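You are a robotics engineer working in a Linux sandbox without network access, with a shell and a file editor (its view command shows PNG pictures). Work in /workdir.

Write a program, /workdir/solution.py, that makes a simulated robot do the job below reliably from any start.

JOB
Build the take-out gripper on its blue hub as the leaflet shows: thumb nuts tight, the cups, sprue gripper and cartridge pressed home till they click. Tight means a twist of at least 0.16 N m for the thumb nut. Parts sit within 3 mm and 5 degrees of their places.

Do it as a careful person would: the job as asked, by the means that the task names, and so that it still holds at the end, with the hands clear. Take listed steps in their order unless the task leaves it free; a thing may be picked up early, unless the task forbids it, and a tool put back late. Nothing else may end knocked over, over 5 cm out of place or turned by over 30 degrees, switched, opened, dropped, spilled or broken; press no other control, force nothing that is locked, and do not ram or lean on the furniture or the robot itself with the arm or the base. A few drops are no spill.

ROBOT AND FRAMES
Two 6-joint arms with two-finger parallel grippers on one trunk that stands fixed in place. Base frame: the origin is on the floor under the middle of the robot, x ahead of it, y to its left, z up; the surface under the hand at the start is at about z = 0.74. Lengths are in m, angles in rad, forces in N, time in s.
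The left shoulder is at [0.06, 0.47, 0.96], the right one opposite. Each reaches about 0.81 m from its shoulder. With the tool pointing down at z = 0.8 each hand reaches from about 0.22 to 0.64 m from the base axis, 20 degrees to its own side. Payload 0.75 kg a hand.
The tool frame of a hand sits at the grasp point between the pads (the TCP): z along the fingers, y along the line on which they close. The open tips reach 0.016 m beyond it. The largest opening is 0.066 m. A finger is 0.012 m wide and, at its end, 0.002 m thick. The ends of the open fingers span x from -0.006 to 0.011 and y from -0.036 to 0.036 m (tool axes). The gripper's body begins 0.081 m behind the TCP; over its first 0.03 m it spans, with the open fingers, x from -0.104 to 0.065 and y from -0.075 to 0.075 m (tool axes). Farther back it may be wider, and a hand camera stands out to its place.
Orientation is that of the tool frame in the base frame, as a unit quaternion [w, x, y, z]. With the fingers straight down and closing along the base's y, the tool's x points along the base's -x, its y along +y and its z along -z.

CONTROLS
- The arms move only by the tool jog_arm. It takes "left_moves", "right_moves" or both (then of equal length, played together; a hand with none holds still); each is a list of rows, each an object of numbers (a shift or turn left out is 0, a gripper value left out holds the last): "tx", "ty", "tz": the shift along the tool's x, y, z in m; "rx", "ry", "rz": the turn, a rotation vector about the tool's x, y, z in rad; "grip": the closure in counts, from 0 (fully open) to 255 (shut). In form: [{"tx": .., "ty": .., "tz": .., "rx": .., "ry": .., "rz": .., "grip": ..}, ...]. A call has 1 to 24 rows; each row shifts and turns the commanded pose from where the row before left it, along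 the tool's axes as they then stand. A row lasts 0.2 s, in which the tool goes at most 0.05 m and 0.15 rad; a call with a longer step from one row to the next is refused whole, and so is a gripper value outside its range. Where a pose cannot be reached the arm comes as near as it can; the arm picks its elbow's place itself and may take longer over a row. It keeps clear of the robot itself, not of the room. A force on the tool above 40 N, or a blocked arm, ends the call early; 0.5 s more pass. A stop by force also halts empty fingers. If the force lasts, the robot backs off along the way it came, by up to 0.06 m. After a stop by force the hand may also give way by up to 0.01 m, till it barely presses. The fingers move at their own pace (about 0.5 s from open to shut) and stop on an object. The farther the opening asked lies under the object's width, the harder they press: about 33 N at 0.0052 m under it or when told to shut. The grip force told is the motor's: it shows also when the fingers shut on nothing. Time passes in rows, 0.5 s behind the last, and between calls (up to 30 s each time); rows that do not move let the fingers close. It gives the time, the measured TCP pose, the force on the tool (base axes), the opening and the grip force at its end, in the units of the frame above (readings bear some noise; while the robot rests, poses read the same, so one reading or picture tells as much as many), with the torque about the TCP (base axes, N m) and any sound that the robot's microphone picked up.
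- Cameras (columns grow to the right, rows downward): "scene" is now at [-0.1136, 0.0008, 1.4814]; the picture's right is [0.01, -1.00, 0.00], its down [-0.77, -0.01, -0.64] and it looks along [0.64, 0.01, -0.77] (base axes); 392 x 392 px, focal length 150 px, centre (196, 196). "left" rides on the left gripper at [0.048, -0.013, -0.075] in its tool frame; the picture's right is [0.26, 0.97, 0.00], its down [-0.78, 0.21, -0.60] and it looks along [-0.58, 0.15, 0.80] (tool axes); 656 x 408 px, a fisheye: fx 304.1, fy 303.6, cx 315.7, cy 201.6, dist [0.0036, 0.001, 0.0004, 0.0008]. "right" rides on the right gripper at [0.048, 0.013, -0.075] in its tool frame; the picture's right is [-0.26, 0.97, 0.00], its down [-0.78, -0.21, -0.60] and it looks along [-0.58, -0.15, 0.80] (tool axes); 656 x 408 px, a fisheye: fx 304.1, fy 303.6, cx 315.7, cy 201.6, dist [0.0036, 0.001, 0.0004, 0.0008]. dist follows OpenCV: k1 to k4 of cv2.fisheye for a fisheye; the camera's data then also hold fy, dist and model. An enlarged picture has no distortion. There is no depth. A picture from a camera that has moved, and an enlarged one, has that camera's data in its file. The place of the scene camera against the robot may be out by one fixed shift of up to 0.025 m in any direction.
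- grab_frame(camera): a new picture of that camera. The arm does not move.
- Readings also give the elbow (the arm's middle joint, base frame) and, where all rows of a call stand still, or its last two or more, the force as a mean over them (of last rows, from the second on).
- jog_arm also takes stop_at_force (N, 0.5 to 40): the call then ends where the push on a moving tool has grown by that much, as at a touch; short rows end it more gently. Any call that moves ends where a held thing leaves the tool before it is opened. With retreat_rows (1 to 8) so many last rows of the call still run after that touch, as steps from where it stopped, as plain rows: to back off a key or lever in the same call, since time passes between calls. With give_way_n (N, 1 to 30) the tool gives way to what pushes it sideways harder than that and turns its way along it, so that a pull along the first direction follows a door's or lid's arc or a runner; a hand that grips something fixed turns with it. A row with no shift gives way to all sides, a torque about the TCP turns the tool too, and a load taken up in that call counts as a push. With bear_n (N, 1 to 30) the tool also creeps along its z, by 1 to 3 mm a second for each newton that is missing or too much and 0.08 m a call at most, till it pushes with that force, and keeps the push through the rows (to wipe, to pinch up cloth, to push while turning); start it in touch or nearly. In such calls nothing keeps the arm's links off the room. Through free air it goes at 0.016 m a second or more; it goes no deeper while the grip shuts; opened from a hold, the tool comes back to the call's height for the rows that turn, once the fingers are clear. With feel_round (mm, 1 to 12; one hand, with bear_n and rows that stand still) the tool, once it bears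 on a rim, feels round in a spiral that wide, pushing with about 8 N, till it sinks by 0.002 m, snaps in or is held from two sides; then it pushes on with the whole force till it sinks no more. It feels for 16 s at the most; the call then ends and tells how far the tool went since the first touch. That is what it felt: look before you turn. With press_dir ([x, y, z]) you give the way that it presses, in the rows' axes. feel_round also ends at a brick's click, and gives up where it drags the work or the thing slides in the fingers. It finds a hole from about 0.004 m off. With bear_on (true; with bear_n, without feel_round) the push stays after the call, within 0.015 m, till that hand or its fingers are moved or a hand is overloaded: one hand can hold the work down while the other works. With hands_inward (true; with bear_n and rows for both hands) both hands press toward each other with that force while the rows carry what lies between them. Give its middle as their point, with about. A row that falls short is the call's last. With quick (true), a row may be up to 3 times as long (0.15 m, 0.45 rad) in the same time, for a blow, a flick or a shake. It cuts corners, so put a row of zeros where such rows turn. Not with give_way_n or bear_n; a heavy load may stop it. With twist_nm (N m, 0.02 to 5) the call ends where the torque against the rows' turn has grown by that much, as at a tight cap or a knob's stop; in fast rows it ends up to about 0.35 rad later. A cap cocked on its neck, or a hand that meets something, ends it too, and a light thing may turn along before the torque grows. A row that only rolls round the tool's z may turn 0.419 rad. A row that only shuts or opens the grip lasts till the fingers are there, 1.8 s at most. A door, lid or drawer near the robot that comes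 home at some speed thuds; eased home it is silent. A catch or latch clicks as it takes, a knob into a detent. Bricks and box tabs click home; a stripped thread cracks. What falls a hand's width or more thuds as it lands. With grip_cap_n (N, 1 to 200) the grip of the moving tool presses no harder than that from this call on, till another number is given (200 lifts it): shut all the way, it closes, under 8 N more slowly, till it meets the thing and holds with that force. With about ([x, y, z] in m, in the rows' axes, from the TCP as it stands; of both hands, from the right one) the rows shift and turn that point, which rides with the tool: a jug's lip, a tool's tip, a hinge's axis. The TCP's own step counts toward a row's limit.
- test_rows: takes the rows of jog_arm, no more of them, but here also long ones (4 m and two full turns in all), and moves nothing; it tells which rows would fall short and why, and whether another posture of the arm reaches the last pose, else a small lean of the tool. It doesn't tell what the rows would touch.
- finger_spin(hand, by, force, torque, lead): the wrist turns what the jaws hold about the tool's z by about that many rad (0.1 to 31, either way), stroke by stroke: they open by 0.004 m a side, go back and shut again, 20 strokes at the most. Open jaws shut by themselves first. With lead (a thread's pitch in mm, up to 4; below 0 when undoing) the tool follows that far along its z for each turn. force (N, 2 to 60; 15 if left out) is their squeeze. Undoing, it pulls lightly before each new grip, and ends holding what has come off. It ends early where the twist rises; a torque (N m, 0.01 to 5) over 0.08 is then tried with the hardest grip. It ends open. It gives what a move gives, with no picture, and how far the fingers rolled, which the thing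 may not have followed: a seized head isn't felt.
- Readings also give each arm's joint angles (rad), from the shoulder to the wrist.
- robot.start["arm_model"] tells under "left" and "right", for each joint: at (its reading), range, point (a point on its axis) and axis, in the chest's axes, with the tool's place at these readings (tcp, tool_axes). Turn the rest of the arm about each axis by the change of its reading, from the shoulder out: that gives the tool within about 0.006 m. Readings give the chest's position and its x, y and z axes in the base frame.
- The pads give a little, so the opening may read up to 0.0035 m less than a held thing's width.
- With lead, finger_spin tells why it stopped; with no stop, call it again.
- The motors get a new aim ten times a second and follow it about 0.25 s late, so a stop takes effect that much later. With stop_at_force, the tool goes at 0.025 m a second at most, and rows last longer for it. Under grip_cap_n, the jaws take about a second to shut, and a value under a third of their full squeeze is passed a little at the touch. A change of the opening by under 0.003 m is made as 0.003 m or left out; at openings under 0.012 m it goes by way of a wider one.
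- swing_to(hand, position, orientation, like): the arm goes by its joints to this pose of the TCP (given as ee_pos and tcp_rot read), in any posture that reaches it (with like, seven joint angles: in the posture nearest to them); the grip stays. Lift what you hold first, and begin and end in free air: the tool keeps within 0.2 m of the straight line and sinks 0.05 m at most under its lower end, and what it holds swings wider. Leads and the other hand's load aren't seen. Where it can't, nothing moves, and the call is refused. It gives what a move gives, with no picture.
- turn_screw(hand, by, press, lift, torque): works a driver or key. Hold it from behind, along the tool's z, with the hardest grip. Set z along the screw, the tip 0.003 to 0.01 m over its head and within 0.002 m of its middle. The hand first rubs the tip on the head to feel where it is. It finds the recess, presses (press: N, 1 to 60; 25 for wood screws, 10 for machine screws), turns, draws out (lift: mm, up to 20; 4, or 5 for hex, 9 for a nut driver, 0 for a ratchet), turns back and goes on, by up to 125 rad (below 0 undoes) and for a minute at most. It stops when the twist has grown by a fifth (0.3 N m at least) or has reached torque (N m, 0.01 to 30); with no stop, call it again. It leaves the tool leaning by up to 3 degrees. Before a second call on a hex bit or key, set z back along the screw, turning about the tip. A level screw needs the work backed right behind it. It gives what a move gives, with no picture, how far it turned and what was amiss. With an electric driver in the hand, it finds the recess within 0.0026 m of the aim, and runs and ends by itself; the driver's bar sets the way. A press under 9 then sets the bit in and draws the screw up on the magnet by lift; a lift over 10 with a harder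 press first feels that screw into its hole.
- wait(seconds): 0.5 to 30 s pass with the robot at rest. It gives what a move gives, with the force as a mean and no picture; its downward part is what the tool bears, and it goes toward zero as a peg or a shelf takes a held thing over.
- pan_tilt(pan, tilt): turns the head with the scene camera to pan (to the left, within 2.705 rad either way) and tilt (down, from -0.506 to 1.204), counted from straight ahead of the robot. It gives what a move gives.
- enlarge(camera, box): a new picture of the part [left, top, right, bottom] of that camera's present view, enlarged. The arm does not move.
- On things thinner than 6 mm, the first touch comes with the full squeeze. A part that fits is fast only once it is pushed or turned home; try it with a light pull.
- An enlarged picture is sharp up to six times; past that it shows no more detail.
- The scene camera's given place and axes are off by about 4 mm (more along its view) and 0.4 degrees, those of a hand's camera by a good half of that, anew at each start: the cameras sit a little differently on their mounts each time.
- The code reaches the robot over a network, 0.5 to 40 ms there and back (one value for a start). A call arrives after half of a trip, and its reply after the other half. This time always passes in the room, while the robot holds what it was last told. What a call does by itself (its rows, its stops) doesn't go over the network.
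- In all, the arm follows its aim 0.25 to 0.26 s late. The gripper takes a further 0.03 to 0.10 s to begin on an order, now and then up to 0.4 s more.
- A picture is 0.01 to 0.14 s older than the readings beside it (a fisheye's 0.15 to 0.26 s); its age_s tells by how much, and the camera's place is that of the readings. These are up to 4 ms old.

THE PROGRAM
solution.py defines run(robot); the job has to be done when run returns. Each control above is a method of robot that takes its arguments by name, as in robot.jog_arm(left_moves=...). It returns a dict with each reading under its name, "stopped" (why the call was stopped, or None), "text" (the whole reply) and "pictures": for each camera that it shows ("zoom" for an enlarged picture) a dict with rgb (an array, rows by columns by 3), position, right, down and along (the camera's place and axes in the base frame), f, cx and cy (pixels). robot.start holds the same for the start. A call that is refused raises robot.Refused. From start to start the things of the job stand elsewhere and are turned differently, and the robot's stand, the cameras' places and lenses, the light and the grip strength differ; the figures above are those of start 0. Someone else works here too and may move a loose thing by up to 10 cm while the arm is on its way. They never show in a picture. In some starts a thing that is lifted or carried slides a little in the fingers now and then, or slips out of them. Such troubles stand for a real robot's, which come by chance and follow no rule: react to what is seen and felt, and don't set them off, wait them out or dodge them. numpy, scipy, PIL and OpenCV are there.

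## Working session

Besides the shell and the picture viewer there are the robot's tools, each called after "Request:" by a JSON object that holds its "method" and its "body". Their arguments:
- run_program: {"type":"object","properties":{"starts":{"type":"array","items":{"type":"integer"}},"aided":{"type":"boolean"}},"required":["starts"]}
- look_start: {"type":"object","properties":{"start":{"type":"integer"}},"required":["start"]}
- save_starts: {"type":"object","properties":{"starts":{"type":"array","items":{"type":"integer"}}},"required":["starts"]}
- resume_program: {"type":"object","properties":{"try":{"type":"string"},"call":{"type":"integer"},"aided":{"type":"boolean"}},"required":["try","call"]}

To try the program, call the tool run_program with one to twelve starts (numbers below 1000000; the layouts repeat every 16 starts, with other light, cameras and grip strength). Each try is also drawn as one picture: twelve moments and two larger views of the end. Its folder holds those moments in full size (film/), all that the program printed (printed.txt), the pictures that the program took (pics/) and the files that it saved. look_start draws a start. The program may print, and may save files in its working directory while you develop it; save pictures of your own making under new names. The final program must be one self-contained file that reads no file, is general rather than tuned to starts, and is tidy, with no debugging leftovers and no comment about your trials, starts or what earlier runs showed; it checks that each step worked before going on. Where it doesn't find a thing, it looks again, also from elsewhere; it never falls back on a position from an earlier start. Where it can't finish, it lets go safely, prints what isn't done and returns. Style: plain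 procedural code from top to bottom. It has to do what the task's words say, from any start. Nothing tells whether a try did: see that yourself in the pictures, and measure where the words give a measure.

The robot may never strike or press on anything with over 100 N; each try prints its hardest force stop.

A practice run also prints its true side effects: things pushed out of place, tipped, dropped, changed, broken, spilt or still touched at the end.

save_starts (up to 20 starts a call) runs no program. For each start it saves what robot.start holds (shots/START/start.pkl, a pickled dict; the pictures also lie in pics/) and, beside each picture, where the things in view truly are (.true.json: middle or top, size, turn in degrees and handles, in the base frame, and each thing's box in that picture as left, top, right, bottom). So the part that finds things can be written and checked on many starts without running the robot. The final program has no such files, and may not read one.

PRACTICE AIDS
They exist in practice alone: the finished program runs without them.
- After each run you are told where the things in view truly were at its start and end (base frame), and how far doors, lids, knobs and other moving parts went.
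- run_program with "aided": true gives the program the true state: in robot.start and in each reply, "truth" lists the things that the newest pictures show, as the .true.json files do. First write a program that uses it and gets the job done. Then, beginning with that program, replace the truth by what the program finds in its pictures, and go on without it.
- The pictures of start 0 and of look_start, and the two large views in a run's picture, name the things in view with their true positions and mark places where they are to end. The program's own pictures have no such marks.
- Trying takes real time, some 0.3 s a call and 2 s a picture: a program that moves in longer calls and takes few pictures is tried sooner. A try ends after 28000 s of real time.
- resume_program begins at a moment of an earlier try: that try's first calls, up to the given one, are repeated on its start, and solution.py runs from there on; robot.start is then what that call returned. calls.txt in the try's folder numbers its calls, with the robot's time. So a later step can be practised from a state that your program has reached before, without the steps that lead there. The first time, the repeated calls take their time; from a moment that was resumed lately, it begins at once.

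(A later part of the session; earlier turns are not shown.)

```bash
cd /workdir && cat src/45_scene* src/52_survey*
```

```text
# ---------------------------------------------------------------- searching the bench

BENCH = np.array([(x, y, TABLE) for x in (0.21, 0.84) for y in (-0.47, 0.40)])    # where the hands can work, base frame
TILE = 65


def bench_picture(robot):
    """One sharp picture of the bench from the head, pieced together from enlarged ones."""
    whole = robot.grab_frame(camera="scene")["pictures"]["scene"]
    pixels = project(make_view(whole, camera_pose(whole)), BENCH)
    low, high = pixels.min(0).astype(int), pixels.max(0).astype(int)
    zoom = whole["rgb"].shape[1] / TILE
    centre = (np.array([whole["cx"], whole["cy"]]) - low) * zoom
    size = tuple(int(v) for v in (high - low) * zoom)
    rgb = np.zeros(size[::-1] + (3,), np.uint8)
    lefts, tops = (np.linspace(a - 1, b + 1 - TILE, (b - a) // (TILE - 2) + 1).astype(int).tolist() for a, b in zip(low, high))
    for left in lefts:
        for top in tops:
            tile = robot.enlarge(camera="scene", box=[left, top, left + TILE, top + TILE])["pictures"]["zoom"]
            shift = np.c_[np.eye(2), centre - [tile["cx"], tile["cy"]]]
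            cv2.warpAffine(np.asarray(tile["rgb"], np.uint8), shift, size, rgb, borderMode=cv2.BORDER_TRANSPARENT)
    return dict(whole, rgb=rgb, f=tile["f"], cx=centre[0], cy=centre[1])


def nearest_paint(colours):
    return np.argmin([np.sum(((colours - paint) / COLOUR_SPREAD) ** 2, -1) for paint in COLOURS[:WOOD + 1]], axis=0)


def paints_near(view):
    """For each pixel, one bit for each of the plain colours that shows at it or next to it."""
    if "paints" not in view:
        paint = nearest_paint(view["colours"])
        bits = sum(cv2.dilate((paint == k).astype(np.uint16), np.ones((3, 3))) << k for k in range(WOOD + 1))
        view["paints"] = np.pad(bits, 1)
    return view["paints"]


def agreement(view, edges, shifts):
    """For each shift of the edge points: the share of them that have the right colours on both sides."""
    paints = paints_near(view)
    pixels = project(view, edges["points"] + shifts[:, None])
    bit, right = 1 << nearest_paint(COLOURS), True
    for side, own, other in ((-2.5, edges["first"], edges["second"]), (2.5, edges["second"], edges["first"])):
        at = np.clip(pixels + side * edges["normals"] + 1.5, 0, np.array(paints.shape[::-1]) - 1).astype(int)
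        allowed = np.where(np.isin(own, (GROUND, ALU)), ~bit[other], bit[own])     # bare metal mirrors anything
        right = right & (paints[at[..., 1], at[..., 0]] & allowed > 0)
    return right.mean(1)


def in_sight(view, shape, T, others):
    edges, unhidden = (visible_edges(view, [(shape, T)], around, 3) for around in (others, []))
    return len(edges["points"]) >= max(10, 0.35 * len(unhidden["points"]))


def likeness(view, shape, T, others):
    """How much of what should show of the shape at that pose does show; nothing if most of it is hidden."""
    if not in_sight(view, shape, T, others):
        return 0.0
    return agreement(view, visible_edges(view, [(shape, T)], others, 3), np.zeros((1, 3)))[0]


def candidates(view, shape, rests, places, count):
    """The poses, out of the rests shifted to the places, at which the shape fits the view best."""
    middle, rated = places.mean(0), []
    for rest in rests:
        holder = [(PARTS_BLOCK, shifted(rest, middle - UP * 0.018))] if rest[2, 3] > 0.015 and rest[2, 2] > 0.9 else []
        edges = visible_edges(view, [(shape, shifted(rest, middle))], holder, 3)
        shifts = places - middle
        for size, keep in ((10, 1500), (120, 60)) if len(edges["points"]) else ():
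            pick = np.linspace(0, len(edges["points"]) - 1, size).astype(int)
            scores = agreement(view, {key: value[pick] for key, value in edges.items()}, shifts)
            best = np.argsort(-scores)[:keep]
            shifts = shifts[best]
        rated += [(score, shifted(rest, middle + shift)) for score, shift in zip(scores[best], shifts) if score > 0.35]
    chosen = []
    for _, T in sorted(rated, key=lambda pair: -pair[0]):
        if len(chosen) < count and all(norm(T[:3, 3] - other[:3, 3]) > 0.012 for other in chosen):
            chosen.append(T)
    return chosen


def grid(corners, step):
    low, high = corners.min(0), corners.max(0)
    return np.array([(x, y, low[2]) for x in np.arange(low[0], high[0], step) for y in np.arange(low[1], high[1], step)])


def all_round(rest, step, span=360, first=0):
    return [upright((0, 0, 0), yaw) @ rest for yaw in np.arange(first, first + span, step) * DEG]


def any_way_round(name, rest, step):
    """A part's rest in all its different turns on the table; a long part needs finer steps."""
    return [rest] if name in ROUND and abs(rest[2, 2]) > 0.95 else all_round(rest, step / 3 if name == "cup rail" else step)


# ---------------------------------------------------------------- finding the things

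# For each thing: how many there are, and the ways in which it is laid out for the job.
KINDS = {"leaflet": (1, all_round(np.eye(4), 2, 40, -20)),
         "peg board": (1, all_round(np.eye(4), 4, 90)),
         "parts block": (1, all_round(np.eye(4), 4, 180, -90)),
         "cup rail": (2, all_round(np.eye(4), 4, 180, -90)),
         "thumb nut": (2, [np.eye(4)]),
         "suction cup": (4, [pose(UP * 0.010)]),
         "sprue gripper": (1, all_round(pose(UP * 0.018), 10, 180, -90)),
         "vacuum cartridge": (1, [pose(UP * 0.018)])}
PARKING = (0.28, 0.40, 1.0)
LOOKOUTS = [("left", (0.30, 0.10, 1.0)), ("right", (0.30, 0.15, 1.0)), ("left", (0.45, 0.20, 0.98)), ("right", (0.45, 0.25, 0.98))]
# Where each hand looks at the hub from: the fingertips' place, heading and tilt.
HUB_LOOKS = {"left": [((-0.07, 0.08, 0.15), -45, 10), ((-0.14, 0.04, 0.15), -25, 25),
                      ((0.0, 0.10, 0.16), -85, 35), ((-0.14, 0.10, 0.13), -35, 30)],
             "right": [((-0.05, -0.05, 0.16), 45, 10), ((-0.12, -0.01, 0.14), 0, 10), ((-0.042, 0, 0.13), 90, 5),
                       ((0.042, 0, 0.13), 90, 30), ((0.042, 0, 0.125), 40, 24), ((0.06, 0.03, 0.135), 30, 35),
                       ((0.0, 0, 0.13), 0, 20), ((-0.04, -0.04, 0.14), 45, 5)]}


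def bench_view(head, arms, things, lookout):
    """A view of the bench, from the head or from a hand at a lookout, and what of the hands is in its way."""
    for arm in arms.values():
        park(arm, things)
    if lookout is None:
        picture = bench_picture(head["robot"])
        hands = [piece for arm in arms.values() for piece in fingers(arm, tool_pose(arm)) + [(PALM, tool_pose(arm))]]
        return make_view(picture, head["base"] @ camera_pose(picture), colour_cast(picture)), hands
    arm = arms[lookout[0]]
    set_jaws(arm, OPEN)
    travel(arm, within_reach(arm, beside(arm, *lookout[1])), things)
    return look(arm, tips_of(tool_pose(arm))[None], 500), fingers(arm, tool_pose(arm))


def bench_places(head):
    return grid(apply(head["base"], BENCH) * [1, 1, 0], 3 * MM)


def find_hub(head, arms):
    """Make the hub's frame the world's."""
    for lookout in [None, None] + LOOKOUTS:
        view, hands = bench_view(head, arms, [], lookout)
        for guess in candidates(view, HUB, all_round(np.eye(4), 3, 90, -45), bench_places(head), 2):
            spread = [0.01, 0.01, 0.012, 0.4 * DEG, 0.4 * DEG, 3 * DEG]
            hub, share, _ = fit(view, [(HUB, np.eye(4))], guess, spread, hands, 6 * MM)
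            debug(view, [(HUB, hub)], hands, "find hub %.2f %s" % (share, mmdeg(hub)))  # DBG
            if share > 0.7:
                head["base"] = inv(hub) @ head["base"]
                for arm in arms.values():
                    arm["base"] = inv(upright(hub[:3, 3] * [1, 1, 0], yaw_of(hub))) @ arm["base"]
                return make_thing("hub", np.eye(4))
    raise Trouble("the hub was not found")


def supported(view, shape, T, things):
    """The poses along the line of sight, from T on the table on, at which the shape would lie on something."""
    middle = corners([(shape, T)]).mean(0)
    sight = view["T"][:3, 3] - middle
    shifts = [sight / sight[2] * height for height in (0, 0.010, 0.018, 0.066, 0.086)]
    return [shifted(T, shift) for shift in shifts if abs(top_under(middle + shift, things) - shift[2]) < 0.005] or [T]


def is_apart(shape, T, things):
    return clearance(apply(T, [solid["middle"] for solid in shape if solid["low"][2] >= 0]), standing(things)) > 0


def rate(view, shape, guesses, things, hands):
    """Those of the guesses that fit the view and stand apart from the things, each with its likeness."""
    others = standing(things) + hands
    poses = [refit(view, shape, T, others, 4 * MM, 0.01 * MM)[0] for T in guesses if likeness(view, shape, T, others) > 0.35]
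    rated = [(likeness(view, shape, T, others), T) for T in poses if is_apart(shape, T, things)]
    return [(score, T) for score, T in rated if score > 0.62]


def spot(view, places, things, hands, wanted):
    """Add to the things those that are missing from them and show in the view; a wanted part may have fallen."""
    for name, (count, rests) in KINDS.items():
        shape, missing = SHAPES[name], count - sum(thing["name"] == name for thing in things)
        rated = rate(view, shape, candidates(view, shape, rests, places, 6 + 3 * missing), things, hands) if missing else []
        for rest in RESTS[name] if name == wanted and sum(score > 0.88 for score, _ in rated) < missing else []:
            guesses = candidates(view, shape, any_way_round(name, rest, 12), places, 6 + count)
            guesses = [T for guess in guesses for T in supported(view, shape, guess, things)]
            rated += [(score - 0.05, T) for score, T in rate(view, shape, guesses, things, hands)]
        for score, T in sorted(rated, key=lambda pair: -pair[0]):
            if missing and is_apart(shape, T, things):
                log("  found", name, "%.2f" % score, mmdeg(T))  # DBG
                things.append(make_thing(name, T, view["T"][:3, 3] - T[:3, 3]))
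                missing -= 1


def survey(head, arms, things, wanted, first=0):
    """Bring the things up to date, and look from elsewhere too till a loose part of the wanted name is among them."""
    lookouts = [None] + LOOKOUTS
    for number in range(first, first + len(lookouts)):
        lookout = lookouts[number % len(lookouts)]
        view, hands = bench_view(head, arms, things, lookout)
        for thing in [thing for thing in things if lookout is None and not thing["entered"]]:
            others = standing(things, thing) + hands
            thing["pose"] = refit(view, thing["shape"], thing["pose"], others, 4 * MM, 0.01 * MM)[0]
            if likeness(view, thing["shape"], thing["pose"], others) < (0.6 if has_fallen(thing) else 0.8):
                log("  lost", thing["name"], "%.2f" % likeness(view, thing["shape"], thing["pose"], others), mmdeg(thing["pose"]))  # DBG
                forget(things, thing)
        spot(view, bench_places(head), things, hands, wanted)
        debug(view, standing(things), hands, "survey %d" % len(things))  # DBG
        if loose(things, wanted):
            return
    raise Trouble("no loose %s was found" % wanted)


def get_ready(head, arms, things):
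    """Find the hub and the parts, and let each hand learn where it truly is."""
    for arm in arms.values():
        swing(arm, joints_for(arm, beside(arm, *PARKING), arm["q"]))
    head["robot"].pan_tilt(pan=0.0, tilt=0.85)
    things.append(find_hub(head, arms))
    survey(head, arms, things, "cup rail")
    for hand, arm in arms.items():
        set_jaws(arm, OPEN)
        for x, y in ((0.28, 0.30), (0.32, 0.22), (0.26, 0.14), (0.36, 0.30)):
            travel(arm, beside(arm, x, y, TABLE + 0.2), things)
            if calibrate_camera(arm):
                break
        else:
            raise Trouble("the %s camera does not make out its fingers" % hand)
        for place, heading, tilt in HUB_LOOKS[hand]:
            go(arm, within_reach(arm, hand_pose(place, heading * DEG, tilt * DEG)), speed=0.2)
            sight_hub(arm, standing(things, things[0]))
        log(hand, "map", arm["map"] * 1000)  # DBG
        if len(arm["sightings"]) < len(HUB_LOOKS[hand]) / 2:
            raise Trouble("the %s camera does not make out the hub" % hand)
        park(arm, things)
```

```bash
cd /workdir && cat src/50_handling*
```

```text
# ---------------------------------------------------------------- things, and ways between them

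OVER_ALL = 0.09          # fingertips this high pass over any loose thing
MARGIN = 0.012


def make_thing(name, T, sight=UP):
    return {"name": name, "shape": SHAPES[name], "pose": T, "sight": sight,
            "entered": name == "hub", "fitted": name == "hub"}


def standing(things, *but):
    return [(thing["shape"], thing["pose"]) for thing in things if not any(thing is other for other in but)]


def loose(things, name):
    return [thing for thing in things if thing["name"] == name and not thing["fitted"]]


def has_fallen(thing):
    return lean_of(thing["pose"]) > 18 * DEG


def top_under(point, things):
    """The height of the thing, or the table, that is next under the point."""
    start = point + UP * 0.015
    return max(start[2] - trace(start, -UP[None], standing(things))[0][0], 0.0)


def tips_of(tool):
    return (tool @ PINCH)[:3, 3]


def held_pose(arm):
    return tool_pose(arm) @ arm["held"]["grip"]


def forget(things, thing):
    things[:] = [other for other in things if other is not thing]


def room(arm, T, things, enough):
    """How far the hand and its load, at the pose T, stay from the table and the things."""
    points, held = hand_points(arm["width"]), arm["held"]
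    if held is not None:
        points = np.r_[points, apply(held["grip"], POINTS[held["name"]])]
    points = apply(T, points)
    return min(points[:, 2].min(), clearance(points, standing(things, held), enough))


def lift_for(arm, T, things):
    """How much higher than T the hand passes well clear of the things; a load goes no higher than that takes."""
    lift = max(0.0, OVER_ALL - tips_of(T)[2]) if arm["held"] is None else 0.0
    while lift < 0.25 and room(arm, within_reach(arm, shifted(T, UP * lift)), things, MARGIN) < MARGIN:
        lift += 0.006
    return lift


def raised(arm, T, things):
    return within_reach(arm, shifted(T, UP * lift_for(arm, T, things)))


def way_out(arm, T, things):
    """The nearest pose, level with T, from which nothing is in the way straight up."""
    now = room(arm, T, things, MARGIN)
    shifts = [far * spin(UP * angle)[:, 0] for far in np.arange(0.006, 0.07, 0.006) for angle in np.arange(12) * 30 * DEG]
    for shift, needed in [(np.zeros(3), 1 * MM)] + [(shift, 5 * MM) for shift in shifts]:
        upward = (shifted(T, shift + UP * rise) for rise in np.arange(0.008, 0.07, 0.008))
        outward = (shifted(T, shift * share) for share in (0.25, 0.5, 0.75, 1))
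        if all(room(arm, step, things, MARGIN) > min(needed, now - MM) for step in itertools.chain(upward, outward)):
            return shifted(T, shift)
    return T


def gripping(arm):
    """Whether the jaws still bear on what they took; rubber may have folded up between them."""
    held = arm["held"]
    return held is not None and arm["squeeze"] > 5 and 0.45 * held["width"] < arm["width"] < held["width"] + 2.5 * MM


def go(arm, *stops, **options):
    """A move that nothing should stop. Where the load only stirred in the fingers, it goes on."""
    for _ in range(3):
        stopped = move(arm, *stops, **options)
        if not stopped:
            return
        if "left the tool" not in stopped or not gripping(arm):
            break
        stops = stops[int(np.argmin([norm((stop - tool_pose(arm))[:3, 3]) for stop in stops])):]
    raise Trouble("the %s hand was stopped: %s" % (arm["hand"], stopped))


def travel(arm, goal, things):
    """Go out, up, across, down and in to the goal, clear of the things."""
    end = joints_for(arm, goal)
    if end is None:
        raise Trouble("the %s hand cannot reach where it has to go" % arm["hand"])
    leave, arrive = way_out(arm, tool_pose(arm), things), way_out(arm, goal, things)
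    if norm(leave - tool_pose(arm)) + norm(arrive - goal) > 0: log("  way out", (leave - tool_pose(arm))[:3, 3] * 1000, (arrive - goal)[:3, 3] * 1000)  # DBG
    first, last = tips_of(leave), tips_of(arrive)
    count = int(max(norm(last - first) / 0.015, np.abs(end - arm["q"]).max() / 0.1)) + 2
    line = [pose(place, tool_pose(arm, q)[:3, :3]) @ inv(PINCH)
            for place, q in zip(np.linspace(first, last, count), np.linspace(arm["q"], end, count))]
    heights = [T[2, 3] + lift_for(arm, T, things) for T in line]
    heights = np.array([max(heights[max(k - 1, 0):k + 2]) for k in range(count)])
    heights = np.minimum(np.maximum.accumulate(heights), np.maximum.accumulate(heights[::-1])[::-1])
    up = [shifted(leave, UP * lift) for lift in np.arange(0, heights[0] - leave[2, 3], 0.015)]
    down = [shifted(arrive, UP * lift) for lift in np.arange(0, heights[-1] - arrive[2, 3], 0.015)][::-1]
    across = [shifted(T, UP * (height - T[2, 3])) for T, height in zip(line, heights)]
    go(arm, *[within_reach(arm, T) for T in up + across + down], goal, speed=0.15)


def beside(arm, x, y, z):
    """The hand pointing down at a place given in the base frame, y counted toward the arm's own side."""
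    return arm["base"] @ hand_pose([x, y if arm["hand"] == "left" else -y, z], 0, 0)


def park(arm, things):
    home = beside(arm, *PARKING)
    if norm(tips_of(tool_pose(arm)) - tips_of(home)) > 0.04:
        travel(arm, home, things)


def refit(view, shape, T, others, reach, rise, lean=0.0):
    """A resting thing's pose, shifted and turned to fit the view, and the share of its edges that were found.

    rise and lean tell by about how much it may be higher or lower, and tipped."""
    foot = pose(T[:3, 3])
    pieces = [(shape, inv(foot) @ T)]
    spread = [4 * MM, 4 * MM, rise, lean + 0.3 * DEG, lean + 0.3 * DEG, 4 * DEG]
    foot, share, _ = fit(view, pieces, foot, spread, others, reach)
    foot, share, _ = fit(view, pieces, foot, spread, others)
    return (foot if lean else upright(foot[:3, 3], yaw_of(foot))) @ pieces[0][1], share


def other_poses(thing, things):
    """Other ways in which the part may lie or lean, on the line of sight along which it was found."""
    name, middle, sight = thing["name"], corners(standing([thing])).mean(0), thing["sight"]
    ground = UP * top_under(middle, [other for other in things if other is not thing])
    leaning = [resting(name, turn) for turn in ((0, 28, 0), (28, 0, 0))[:1 if name in ROUND else 2]]
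    poses = [shifted(T, ground) for rest in RESTS[name] + leaning for T in any_way_round(name, rest, 20)]
    shifts = [middle - corners([(thing["shape"], T)]).mean(0) for T in poses]
    return [shifted(T, shift - sight * shift[2] / sight[2]) for T, shift in zip(poses, shifts)]


def locate(arm, thing, things):
    """Correct a resting part's pose from a picture of the hand's camera, unless something hides it."""
    view = look(arm, corners(standing([thing])))
    shape, others = thing["shape"], standing(things, thing) + fingers(arm, tool_pose(arm))
    if not in_sight(view, shape, thing["pose"], others):
        return
    slack = (2 * MM, 5 * DEG) if has_fallen(thing) else (1 * MM, 0.0)
    T, share = refit(view, shape, thing["pose"], others, 8 * MM, *slack)
    if share < 0.6:
        fits = [refit(view, shape, guess, others, 12 * MM, 4 * MM, 8 * DEG) for guess in other_poses(thing, things)]
        fits = [refit(view, shape, guess, others, 0, 4 * MM, 8 * DEG) for guess, found in fits if found > 0.2]
        T, share = max([(T, share)] + [found for found in fits if found[1] > 0.65], key=lambda found: found[1])
    debug(view, [(shape, T)], others, "locate %s %.2f %s" % (thing["name"], share, mmdeg(inv(thing["pose"]) @ T)))  # DBG
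    if share < 0.5:
        forget(things, thing)
        raise Trouble("the %s is not where it was" % thing["name"])
    thing["pose"] = T


def held_shape(arm):
    """The held thing's shape, about the fingertips; a cup that has folded up is as narrow as the jaws."""
    held = arm["held"]
    place = inv(PINCH) @ held["grip"]
    if held["name"] != "suction cup" or arm["width"] > held["width"] - 6 * MM:
        return held["shape"], place
    across = np.eye(3) - np.outer(place[1, :3], place[1, :3]) * (1 - (arm["width"] + 2.3 * MM) / held["width"])
    return [solid(piece["stuff"], piece["corners"] @ across / MM) for piece in held["shape"]], place


def measure_grip(arm, things):
    """Correct the held thing's pose in the hand, if the camera makes it out."""
    held, tool = arm["held"], tool_pose(arm)
    others = standing(things, held) + fingers(arm, tool)
    view = look(arm, corners([(held["shape"], held_pose(arm))]), 15)
    pinch, pieces = tool @ PINCH, [held_shape(arm)]
    spread = np.array([2 * MM, 0.7 * MM, 2 * MM, 1.5 * DEG, 4 * DEG, 1.5 * DEG])
    T, share, _ = fit(view, pieces, pinch, spread, others, 5 * MM)
    T, share, _ = fit(view, pieces, T, spread, others)
    log("     free", "%.2f" % share, mmdeg(inv(pinch) @ T))  # DBG
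    if held["name"] in ("thumb nut", "suction cup") and norm(pose_step(inv(pinch) @ T)[3:]) < 3 * DEG:
        spread[3:] *= 0.001                                       # so slight a turn of so small a thing can't be told
        T, share, _ = fit(view, pieces, pose(T[:3, 3], pinch[:3, :3]), spread, others)
    debug(view, [(pieces[0][0], T @ pieces[0][1])], others, "grip %s %.2f %s" % (held["name"], share, mmdeg(inv(pinch) @ T)))  # DBG
    if share > 0.5:
        held["grip"] = inv(tool) @ T @ pieces[0][1]
```

```bash
cd /workdir && cat src/55_plan* src/58_job*
```

```text
# ---------------------------------------------------------------- choosing how to hold a part

def holds(point, width, tilts, headings=(0,), deeper=0):
    """Poses of the tool on a part with a point of it between the fingertips, and its width there; in mm and degrees."""
    return [(hand_pose(np.array(point) * MM, heading * DEG, tilt * DEG) @ pose(UP * deeper * MM), width * MM)
            for tilt in tilts for heading in headings]


def either_way(least, most):
    return [side * tilt for tilt in range(least, most + 1, 6) for side in (1, -1)]


STEEP = range(0, 56, 3)
HOLDS = {"cup rail": holds((0, 0, 12.5), 20, STEEP, [90]),
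         "thumb nut": holds((0, 0, 9.5), 23.6, STEEP),
         "suction cup": holds((0, 0, 17), 30, STEEP),
         "sprue gripper": holds((0, 0, 46), 20, STEEP),
         "vacuum cartridge": holds((0, 0, 32), 16, STEEP)}
STEM_HOLDS = holds((0, STEM / MM, 50), 15, STEEP, range(-180, 180, 10))
RIGHTING_HOLDS = {"cup rail": holds((0, STEM / MM, 53.4), 15, either_way(36, 108), deeper=3),
                  "thumb nut": holds((0, 0, 10), 23.6, either_way(18, 150), deeper=3),
                  "suction cup": holds((0, 0, 24), 30, either_way(30, 108), deeper=4)
                  + holds((0, 0, 5), 16, either_way(96, 150), deeper=3),
                  "sprue gripper": holds((0, 0, 24), 31.5, either_way(36, 108), deeper=2)
                  + holds((0, 0, 24), 18.7, either_way(36, 108), [90], deeper=2),
                  "vacuum cartridge": holds((0, 0, 26), 16, either_way(36, 108), deeper=3)}
TAKE_GAP = 0.012
LEAVE_GAP = 0.006
HOVER = 0.025
ROOMY = 8 * MM
POOR = -6 * MM


def slant_cost(T):
    return 4 * MM * (np.pi - lean_of(T))


def merit(arm, T, width, obstacles, rise):
    """How good a pose is to work in: its clearance, less something for slant and twist. -1 if it is out of reach."""
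    to_wrist = T[:3, 3] + UP * rise - WRIST * T[:3, 2] - shoulder(arm)
    aside = abs(wrap(heading_of(T) - np.arctan2(to_wrist[1], to_wrist[0])))
    likely = norm(to_wrist) < REACH and aside < 95 * DEG and T[2, 2] < -0.5 and abs(T[2, 1]) < 0.4
    q = joints_for(arm, T) if likely else None
    if q is None or q[4] < 0.4 or play(arm, q) < 0.08:
        return -1.0
    points = apply(T, hand_points(width))
    clear = min(points[:, 2].min() + 4 * MM, clearance(np.r_[points, points + UP * rise], obstacles, ROOMY))
    return clear - slant_cost(T) - (abs(q[3]) + 0.5 * aside + 10 * max(0, 0.6 - q[4])) * MM


def best_pose(arm, poses, hold, width, obstacles, rise):
    merits = [merit(arm, T @ hold, width, obstacles, rise) for T in poses]
    return max(merits + [-1.0]), poses[int(np.argmax(merits))] if poses else None


def together(first, second):
    return 0.7 * min(first, second) + 0.3 * max(first, second) if min(first, second) > POOR else -1.0


def plan_carry(arm, thing, starts, goals, ways, things, rise=HOVER):
    """The best of the ways to hold the thing at one of the starts, and at one of the goals or rise above it."""
    obstacles, best = standing(things, thing), {"merit": -1.0}
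    for hold, width in ways if starts and goals else []:
        at_best = ROOMY - min(slant_cost(T @ hold) for T in starts)
        if together(at_best, ROOMY - min(slant_cost(T @ hold) for T in goals)) <= best["merit"]:
            continue
        leaving, goal = best_pose(arm, goals, hold, width + LEAVE_GAP, obstacles, rise)
        if together(at_best, leaving) <= best["merit"]:
            continue
        taking, start = best_pose(arm, starts, hold, width + TAKE_GAP, obstacles, HOVER)
        if together(taking, leaving) > best["merit"]:
            best = {"merit": together(taking, leaving), "arm": arm, "thing": thing, "start": start, "goal": goal,
                    "hold": hold, "width": width}
    return best


def turned(name, T):
    """The poses that are as good as T for a part of that name; a round one that lies has its y level in them."""
    if name in ROUND and abs(T[2, 2]) > 0.95:
        return [T @ upright((0, 0, 0), turn * DEG) for turn in range(0, 360, 10)]
    first = np.arctan2(T[2, 1], T[2, 0]) if name in ROUND else 0.0
    return [T @ upright((0, 0, 0), first + turn) for turn in (0, np.pi)]


def nearest_rest(name, T):
    T = turned(name, T)[0]
    return min(RESTS[name], key=lambda rest: norm(np.abs(rest[2, :2]) - np.abs(T[2, :2])) + abs(rest[2, 2] - T[2, 2]))


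def free_spots(arms, thing, rest, things):
    """Poses of the thing, resting like that, on bare table that both hands can reach."""
    middle = (shoulder(arms["left"]) + shoulder(arms["right"])) / 2 * [1, 1, 0]
    points, others = POINTS[thing["name"]], standing(things, thing)
    for ahead in ((0.25, 0.29), (0.21, 0.33)):
        spots = [shifted(T, middle + [x, y, 0]) for x in ahead for y in (-0.05, 0, 0.04) for T in all_round(rest, 20)]
        spots = [T for T in spots if clearance(apply(T, points), others, 0.02) >= 0.02]
        if len(spots) > 12:
            break
    return spots


def plan_part(arms, things, parts, seat):
    """The next carry for one of the parts: to the seat, or onto the table as a step toward that."""
    options = []
    for thing in parts:
        name, starts = thing["name"], turned(thing["name"], thing["pose"])
        rest, fallen = nearest_rest(name, thing["pose"]), has_fallen(thing)
        if fallen:
            better = RESTS[name][1 if rest[2, 2] < -0.5 else 0]
            goals, ways, rise = free_spots(arms, thing, better, things), RIGHTING_HOLDS[name], HOVER
        else:
            goals, ways, rise = turned(name, seat), HOLDS[name], ENTRY[name][0] * MM + 0.010
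        direct = max((plan_carry(arms[hand], thing, starts, goals, ways, things, rise)
                      for hand in ("right", "left")[:2 if fallen else 1]), key=lambda plan: plan["merit"])
        enough = direct["merit"] + (3 if name in ("cup rail", "thumb nut") and not fallen else 9) * MM
        options.append((enough, dict(direct, to_seat=not fallen)))
        spots = free_spots(arms, thing, rest, things) if enough < ROOMY else []
        second = plan_carry(arms["right"], thing, spots, goals, ways, things, rise)
        for arm in arms.values() if second["merit"] > enough else []:
            extra = STEM_HOLDS if name == "cup rail" and not fallen else []
            first = plan_carry(arm, thing, starts, turned(name, second["start"]), ways + extra, things)
            options.append((together(first["merit"], second["merit"]), dict(first, to_seat=False)))
    plan = max(options, key=lambda option: option[0])[1]
    log("plan", name, [(round(float(v) * 1000, 1), p["to_seat"]) for v, p in options], sh(plan))  # DBG
    if plan["merit"] < POOR:
        raise Trouble("there is no way to take a %s" % name)
    return plan


def plan_strokes(arm, place, width, obstacles):
    """The tilt and the two headings between which the hand can turn a nut at that place the farthest."""
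    best, headings = (-1.0, 0.0, 0.0, 0.0), np.arange(-50, 136, 5) * DEG
    for tilt in np.arange(0, 31, 1.5) * DEG:
        merits = np.array([merit(arm, hand_pose(place, heading, tilt), width, obstacles, 0) for heading in headings])
        for first in range(len(headings)):
            for last in range(first + 3, min(first + 19, len(headings))):
                value = (last - first) * 0.25 * MM + min(merits[first:last + 1].min() + 4 * MM * tilt, 3 * MM) * 1.5
                best = max(best, (value - 4 * MM * tilt, tilt, headings[last], headings[first]))
    return best[1:]


# ---------------------------------------------------------------- taking and putting down

def take(plan, things):
    """Check from above that the part is still there, grip it and lift it."""
    arm, thing, hold, opening = plan["arm"], plan["thing"], plan["hold"], plan["width"] + TAKE_GAP
    thing["pose"] = plan["start"]
    set_jaws(arm, opening)
    T = thing["pose"] @ hold
    back = np.clip((OVER_ALL - tips_of(T)[2]) / -T[2, 2], HOVER, 0.13)
    travel(arm, raised(arm, T @ pose([0, 0, -back]), things), things)
    locate(arm, thing, things)
    if merit(arm, thing["pose"] @ hold, opening, standing(things, thing), 0) < POOR:
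        raise Trouble("the %s has to be taken another way" % thing["name"])
    travel(arm, within_reach(arm, shifted(thing["pose"] @ hold, UP * HOVER)), things)
    locate(arm, thing, things)
    T = thing["pose"] @ hold
    go(arm, shifted(T, UP * 0.015), T, speed=0.05)
    settle(arm, T, 1.2 * MM)
    set_jaws(arm, 0)
    log("closed", arm["width"], arm["squeeze"], (tool_pose(arm) - T)[:3, 3] * 1000, arm["force"])  # DBG
    thing["grip"] = inv(tool_pose(arm)) @ thing["pose"]
    thing["grip"][1, 3] -= apply(thing["grip"], tips_of(hold))[1]
    thing["entered"], thing["width"], arm["held"] = False, plan["width"], thing
    if not gripping(arm):
        raise Trouble("the fingers missed the %s" % thing["name"])
    go(arm, within_reach(arm, shifted(tool_pose(arm), UP * (0.02 if thing["pose"][2, 3] > 0.005 else 0.012))), speed=0.04)
    log("lifted", arm["width"], arm["squeeze"], arm["force"])  # DBG
    check_grip(arm, things)


def check_grip(arm, things):
    if not gripping(arm):
        raise Trouble("the %s has left the fingers" % arm["held"]["name"])
    measure_grip(arm, things)


def withdraw(arm):
    """Stop pushing, open the fingers a little and rise."""
    swing(arm, arm["q"])
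    set_jaws(arm, max(arm["width"], arm["held"]["width"] - 2 * MM if gripping(arm) else 0) + LEAVE_GAP + 2 * MM)
    arm["held"] = None
    above = within_reach(arm, shifted(tool_pose(arm), UP * HOVER))
    if move(arm, above, speed=0.06):
        go(arm, above, speed=0.06)


def put_down(arm, goal, things):
    thing = arm["held"]
    travel(arm, within_reach(arm, shifted(goal @ inv(thing["grip"]), UP * 0.015)), things)
    check_grip(arm, things)
    T = goal @ inv(thing["grip"])
    go(arm, shifted(T, UP * 0.008), shifted(T, UP * -0.003), speed=0.03, free=False)
    log("down", mmdeg(inv(goal) @ held_pose(arm)), arm["force"])  # DBG
    thing["pose"] = shifted(goal, (held_pose(arm) - goal)[:3, 3] * [1, 1, 0])
    withdraw(arm)


def set_aside(arms, arm, things):
    """Put what the hand holds down on a free spot of the table."""
    thing = arm["held"]
    spots = free_spots(arms, thing, nearest_rest(thing["name"], held_pose(arm)), things)
    spots = [T for spot in spots for T in turned(thing["name"], spot)[::9 if thing["name"] in ROUND else 1]]
    value, goal = best_pose(arm, spots, inv(thing["grip"]), thing["width"] + LEAVE_GAP, standing(things, thing), HOVER)
    if value < POOR:
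        raise Trouble("there is no free spot for the %s" % thing["name"])
    put_down(arm, goal, things)


def free_hands(arms, things):
    """After a trouble: set down what a hand still holds, and take the hands out of the way."""
    for arm in arms.values():
        for _ in range(2):
            try:
                if gripping(arm) and not arm["held"]["entered"]:
                    set_aside(arms, arm, things)
            except (Trouble, arm["robot"].Refused) as trouble:
                print("While setting it down: %s." % trouble)
        if arm["held"] is not None or arm["squeeze"] > 5:
            withdraw(arm)
        park(arm, things)


# ---------------------------------------------------------------- seating the parts

FIRM = 33                # N; more than any of the push fits takes
TIGHT = 0.2              # N m
HOME = 2.5 * MM          # a part that shows no higher than this over its place is down in it
NUT_WIDTH = 0.0236
# For entering a seat, in mm: how far above it a part begins to enter, how far its end lies under its origin, how deep
# it has to go to be surely in, how far off the middle it still slides in, and the x and y of the first try.
ENTRY = {"cup rail": (31.7, 0, 3, 1, 0, 0), "thumb nut": (11.7, 0, 3, 1, 0, 0), "suction cup": (6.8, 0, 3, 1, 0, 0),
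         "sprue gripper": (11.5, 11.5, 2.2, 0.5, 0.1, -0.4), "vacuum cartridge": (12, 12, 3, 0.7, 0.6, -0.6)}
# For pressing with the fingertips, in mm: their opening, and the height of the part's top.
TOPS = {"suction cup": (22, 25), "sprue gripper": (13, 56), "vacuum cartridge": (0, 38)}


def lean_on(arm, T, force):
    """Aim at T, pushing down with about that force on what is in the way."""
    q = reaching(arm, T, arm["q"])
    sinking = np.linalg.solve(forward(arm, q)[1], [0, 0, -1, 0, 0, 0])
    if send(arm, [q - lag(arm, q, np.sign(sinking) * (np.abs(sinking) > 0.4), -UP * force)], rests=2):
        raise Trouble("the %s hand could not push on" % arm["hand"])


def height_over(arm, goal):
    return held_pose(arm)[2, 3] - goal[2, 3]


def enter(plan, things):
    """Lower the held part till it has entered its seat; returns how far off the goal it found that.

    Where the part lands on the rim, the mouth is less likely to be; each try goes to the likeliest spot left."""
    arm, thing, goal = plan["arm"], plan["thing"], plan["goal"]
    entry, tenon, inside, capture, x, y = np.array(ENTRY[thing["name"]]) * MM
    mouth = goal[:3, 3] + UP * (entry - tenon)
    spots = np.array([(i, j, 0) for i in range(-15, 16) for j in range(-15, 16)]) * 0.2 * MM
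    catches = np.exp(-(np.linalg.norm(spots[:, None] - spots, axis=2) / capture) ** 4)
    odds = 1 / (1 + np.sum((spots - [x, y, 0]) ** 2, 1) / MM ** 2) ** 3
    travel(arm, within_reach(arm, shifted(goal @ inv(thing["grip"]), UP * (entry + 0.012))), things)
    check_grip(arm, things)
    for _ in range(20):
        spot = spots[np.argmax(catches @ odds)]
        glide(arm, reaching(arm, shifted(goal, spot + UP * (entry + 0.008)) @ inv(thing["grip"]), arm["q"]))
        check_grip(arm, things)
        end, depth = apply(thing["grip"], -UP * tenon), -1.0
        log("  hover", (apply(tool_pose(arm), end) - mouth) * 1000, mmdeg(inv(goal) @ held_pose(arm))[3:])  # DBG
        for beyond in (-4, 1, 4, 7, 10):
            sink(arm, end, mouth + spot, beyond * MM, depth < -1.5 * MM and beyond < 2)
            landed = apply(tool_pose(arm), end) - mouth
            stalled, depth = beyond > 2 and -landed[2] < min(depth + 0.3 * MM, inside / 2), -landed[2]
            log("     sunk", landed * 1000, arm["force"])  # DBG
            if depth > inside or (stalled and depth > -1.5 * MM):
                break
        log("  tried", thing["name"], spot * 1000, "landed", landed * 1000, depth > inside)  # DBG
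        if depth > inside and norm(landed[:2]) < 4 * MM and gripping(arm):
            return landed * [1, 1, 0]
        odds *= 1 - 0.7 * np.exp(-(np.linalg.norm(spots - landed * [1, 1, 0], axis=1) / capture) ** 4)
        sink(arm, end, mouth, -6 * MM, False)
    raise Trouble("the %s would not enter its seat" % thing["name"])


def lower_rail(arm, goal):
    """Slide the rail down its stud till it lies between the hub's ribs."""
    home = goal @ inv(arm["held"]["grip"])
    go(arm, shifted(home, UP * 0.008), speed=0.02, free=False)
    go(arm, shifted(home, UP * -0.003), speed=0.02, free=False)
    for turn in (0, 2, -2, 4, -4, 0):
        log("  rail", mmdeg(inv(goal) @ held_pose(arm)), arm["force"])  # DBG
        if height_over(arm, goal) < 1.5 * MM:
            return
        lean_on(arm, goal @ upright(UP * -0.002, turn * DEG) @ inv(arm["held"]["grip"]), 10)


def press(arm, home, forces):
    """Push straight down, harder and harder, till there is a click; home is the tool's pose with the part seated."""
    for force in forces:
        if "snap" in arm["heard"] or arm["force"][2] > FIRM or tool_pose(arm)[2, 3] < home[2, 3] - 4 * MM:
            break
        lean_on(arm, home, force)
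        log("     press", force, (tool_pose(arm) - home)[:3, 3] * 1000, arm["force"], arm["width"])  # DBG


def press_from_above(arm, part, things):
    """Press a part that stands in its seat home with the fingertips."""
    width, height = TOPS[part["name"]]
    seats = turned(part["name"], part["pose"])
    plan = plan_carry(arm, part, seats, seats, holds((0, 0, height + 2), width - LEAVE_GAP / MM, STEEP), things)
    if plan["merit"] < POOR:
        raise Trouble("there is no way to press the %s" % part["name"])
    home = shifted(plan["goal"] @ plan["hold"], UP * -3 * MM)
    set_jaws(arm, width * MM)
    travel(arm, within_reach(arm, shifted(home, UP * HOVER)), things)
    go(arm, shifted(home, UP * 0.015), home, speed=0.015, free=False)
    press(arm, home, range(8, 61, 4))
    go(arm, within_reach(arm, shifted(home, UP * HOVER)), speed=0.05)
    if "snap" not in arm["heard"]:
        raise Trouble("the %s did not click" % part["name"])


def height_in_seat(arm, part, things):
    """How far over its seat the hand's camera, from one side or another, sees the part."""
    seat = part["pose"]
    for heading in np.array([30, 0, 60]) * DEG:
        travel(arm, raised(arm, hand_pose([*seat[:2, 3], 0.17], heading, 20 * DEG), things), things)
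        view = look(arm, corners([(part["shape"], seat)]))
        others, fits = standing(things, part) + fingers(arm, tool_pose(arm)), []
        for rise in (0, 0.006, 0.012, 0.018):
            fits.append(refit(view, part["shape"], shifted(seat, UP * rise), others, 5 * MM, 3 * MM))
        T, share = max(fits, key=lambda found: found[1])
        debug(view, [(part["shape"], T)], others, "seat %s %.2f %s" % (part["name"], share, mmdeg(inv(seat) @ T)))  # DBG
        if share > 0.5 and norm((T - seat)[:2, 3]) < 3 * MM and abs(wrap(yaw_of(T) - yaw_of(seat))) < 4 * DEG:
            return T[2, 3] - seat[2, 3]
    forget(things, part)
    raise Trouble("the %s does not show in its seat" % part["name"])


def arc(arm, centre, first, last, tilt, rise=0.0, pace=7 * DEG, **options):
    """Turn the hand about the upright line through centre, rising by so much half way."""
    shares = np.linspace(0, 1, min(int(abs(last - first) / pace), 20) + 2)[1:]
    stops = [hand_pose(centre + UP * rise * np.sin(np.pi * s), first + s * (last - first), tilt) for s in shares]
    return move(arm, *stops, speed=0.1, **options)


def tighten(arm, nut, things):
    """Run the nut down, stroke by stroke, till it stops several strokes in a row, each a harder one."""
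    centre = nut["pose"][:3, 3] + UP * 0.011
    tilt, first, last = plan_strokes(arm, centre, NUT_WIDTH, standing(things, nut))
    log("strokes", tilt / DEG, first / DEG, last / DEG)  # DBG
    set_jaws(arm, NUT_WIDTH + LEAVE_GAP)
    start = hand_pose(centre, first, tilt)
    travel(arm, within_reach(arm, shifted(start, UP * 0.02)), things)
    go(arm, start, speed=0.05)
    stops, turns = 0, 0.0
    while turns < 10:
        settle(arm, start, 2.5 * MM)
        set_jaws(arm, 0)
        if arm["width"] < NUT_WIDTH - 5 * MM:
            raise Trouble("the fingers missed the thumb nut on its stud")
        stopped = arc(arm, centre - UP * MM, first, last, tilt, pace=(3 if stops else 7) * DEG,
                      free=False, rests=0, twist_nm=TIGHT + 0.04 * min(stops, 2))
        log("  stroke", stops, tips_of(tool_pose(arm)) * 1000, "h %.1f" % (heading_of(tool_pose(arm)) / DEG), arm["force"], arm["torque"], arm["width"], arm["squeeze"], "%.2f" % turns)  # DBG
        stops = stops + 1 if "torque" in str(stopped) or arm["torque"][2] > TIGHT + 0.05 else 0
        turns += max(first - heading_of(tool_pose(arm)), 10 * DEG) / (2 * np.pi)
        set_jaws(arm, NUT_WIDTH + LEAVE_GAP)
        arc(arm, centre, heading_of(tool_pose(arm)), first, tilt, 0.007 if tilt > 5 * DEG else 0, rests=0)
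        if stops >= np.interp(turns, (5, 6, 7, 8), (5, 4, 3, 1)):             # the thread is about six turns long
            go(arm, within_reach(arm, shifted(start, UP * HOVER)), speed=0.06)
            return
    raise Trouble("the thumb nut did not come tight")


def seat_part(plan, things):
    """Bring the held part into its seat, press it home if it is a push fit, and let go."""
    arm, part, goal = plan["arm"], plan["thing"], plan["goal"]
    part["pose"], arm["heard"] = goal, ""
    home = shifted(goal, enter(plan, things)) @ inv(part["grip"])
    if part["name"] in TOPS:
        press(arm, home, range(8, 21, 4))
        if "snap" not in arm["heard"] and height_over(arm, goal) > 3.2 * MM:
            raise Trouble("the %s does not go down in its seat" % part["name"])
    part["entered"] = True
    if part["name"] in TOPS:
        press(arm, home, range(24, 61, 4))
    elif part["name"] == "cup rail":
        lower_rail(arm, goal)
    withdraw(arm)


def make_fast(arms, part, seat, things):
    """See that the part stands in its seat, tighten or press it if that is still to do, and see that it is home."""
    arm, name = arms["right"], part["name"]
    part["pose"], part["entered"] = min(turned(name, seat), key=lambda T: norm(T - part["pose"])), True
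    height = height_in_seat(arm, part, things)
    if height > (HOME if name == "cup rail" else (ENTRY[name][0] - ENTRY[name][2]) * MM):
        part["pose"] = shifted(part["pose"], UP * height)
        take(plan_part(arms, things, [part], seat), things)
        raise Trouble("the %s was stuck over its seat" % name)
    if name == "thumb nut" or (name in TOPS and "snap" not in arm["heard"]):
        (press_from_above if name in TOPS else tighten)(arm, part, things)
        height = height_in_seat(arm, part, things)
    if height > HOME:
        raise Trouble("the %s is not right down in its seat" % name)
    part["fitted"] = True


def fit_part(head, arms, things, name, seat):
    """Bring a part of that name to its seat and make it fast there, starting afresh after any trouble."""
    arms["right"]["heard"], troubles = "", 0
    for _ in range(16):
        try:
            survey(head, arms, things, name, max(troubles - 1, 0))
            for part in loose(things, name):
                if norm((part["pose"] - seat)[:2, 3]) < 4 * MM and not has_fallen(part):
                    return make_fast(arms, part, seat, things)
            plan = plan_part(arms, things, loose(things, name), seat)
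            take(plan, things)
            if plan["to_seat"]:
                seat_part(plan, things)
                return make_fast(arms, plan["thing"], seat, things)
            put_down(plan["arm"], plan["goal"], things)
            troubles = 0
        except (Trouble, head["robot"].Refused) as trouble:
            print("Trying again: %s." % trouble)
            troubles += 1
            free_hands(arms, things)
    raise Trouble("the %s could not be fitted" % name)


# The leaflet's steps in their order, with each part's place on the hub.
STEPS = ([("cup rail", (x, 0, 0.066)) for x in (0.042, -0.042)]
         + [("thumb nut", (x, 0, 0.086)) for x in (0.042, -0.042)]
         + [("suction cup", (x, y, 0.1225)) for x in (0.042, -0.042) for y in (STEM, -STEM)]
         + [("sprue gripper", (0, 0, 0.066)), ("vacuum cartridge", (0.0909, 0, 0.066))])


def run(robot):
    arms = {hand: make_arm(robot, hand) for hand in ("left", "right")}
    head, things, steps = {"robot": robot, "base": pose(UP * -TABLE)}, [], list(STEPS)
    try:
        get_ready(head, arms, things)
        while steps:
            checkpoint(len(STEPS) - len(steps), head, arms, things)  # DBG
            name, place = steps[0]
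            fit_part(head, arms, things, name, pose(place))
            steps.pop(0)
    except (Trouble, robot.Refused) as trouble:
        print("Stopped: %s. Not done: %s." % (trouble, ", ".join(name for name, _ in steps)))
    try:
        free_hands(arms, things)
    except (Trouble, robot.Refused) as trouble:
        print("The hands are not clear: %s." % trouble)
    if not steps:
        print("The take-out gripper is built.")
```

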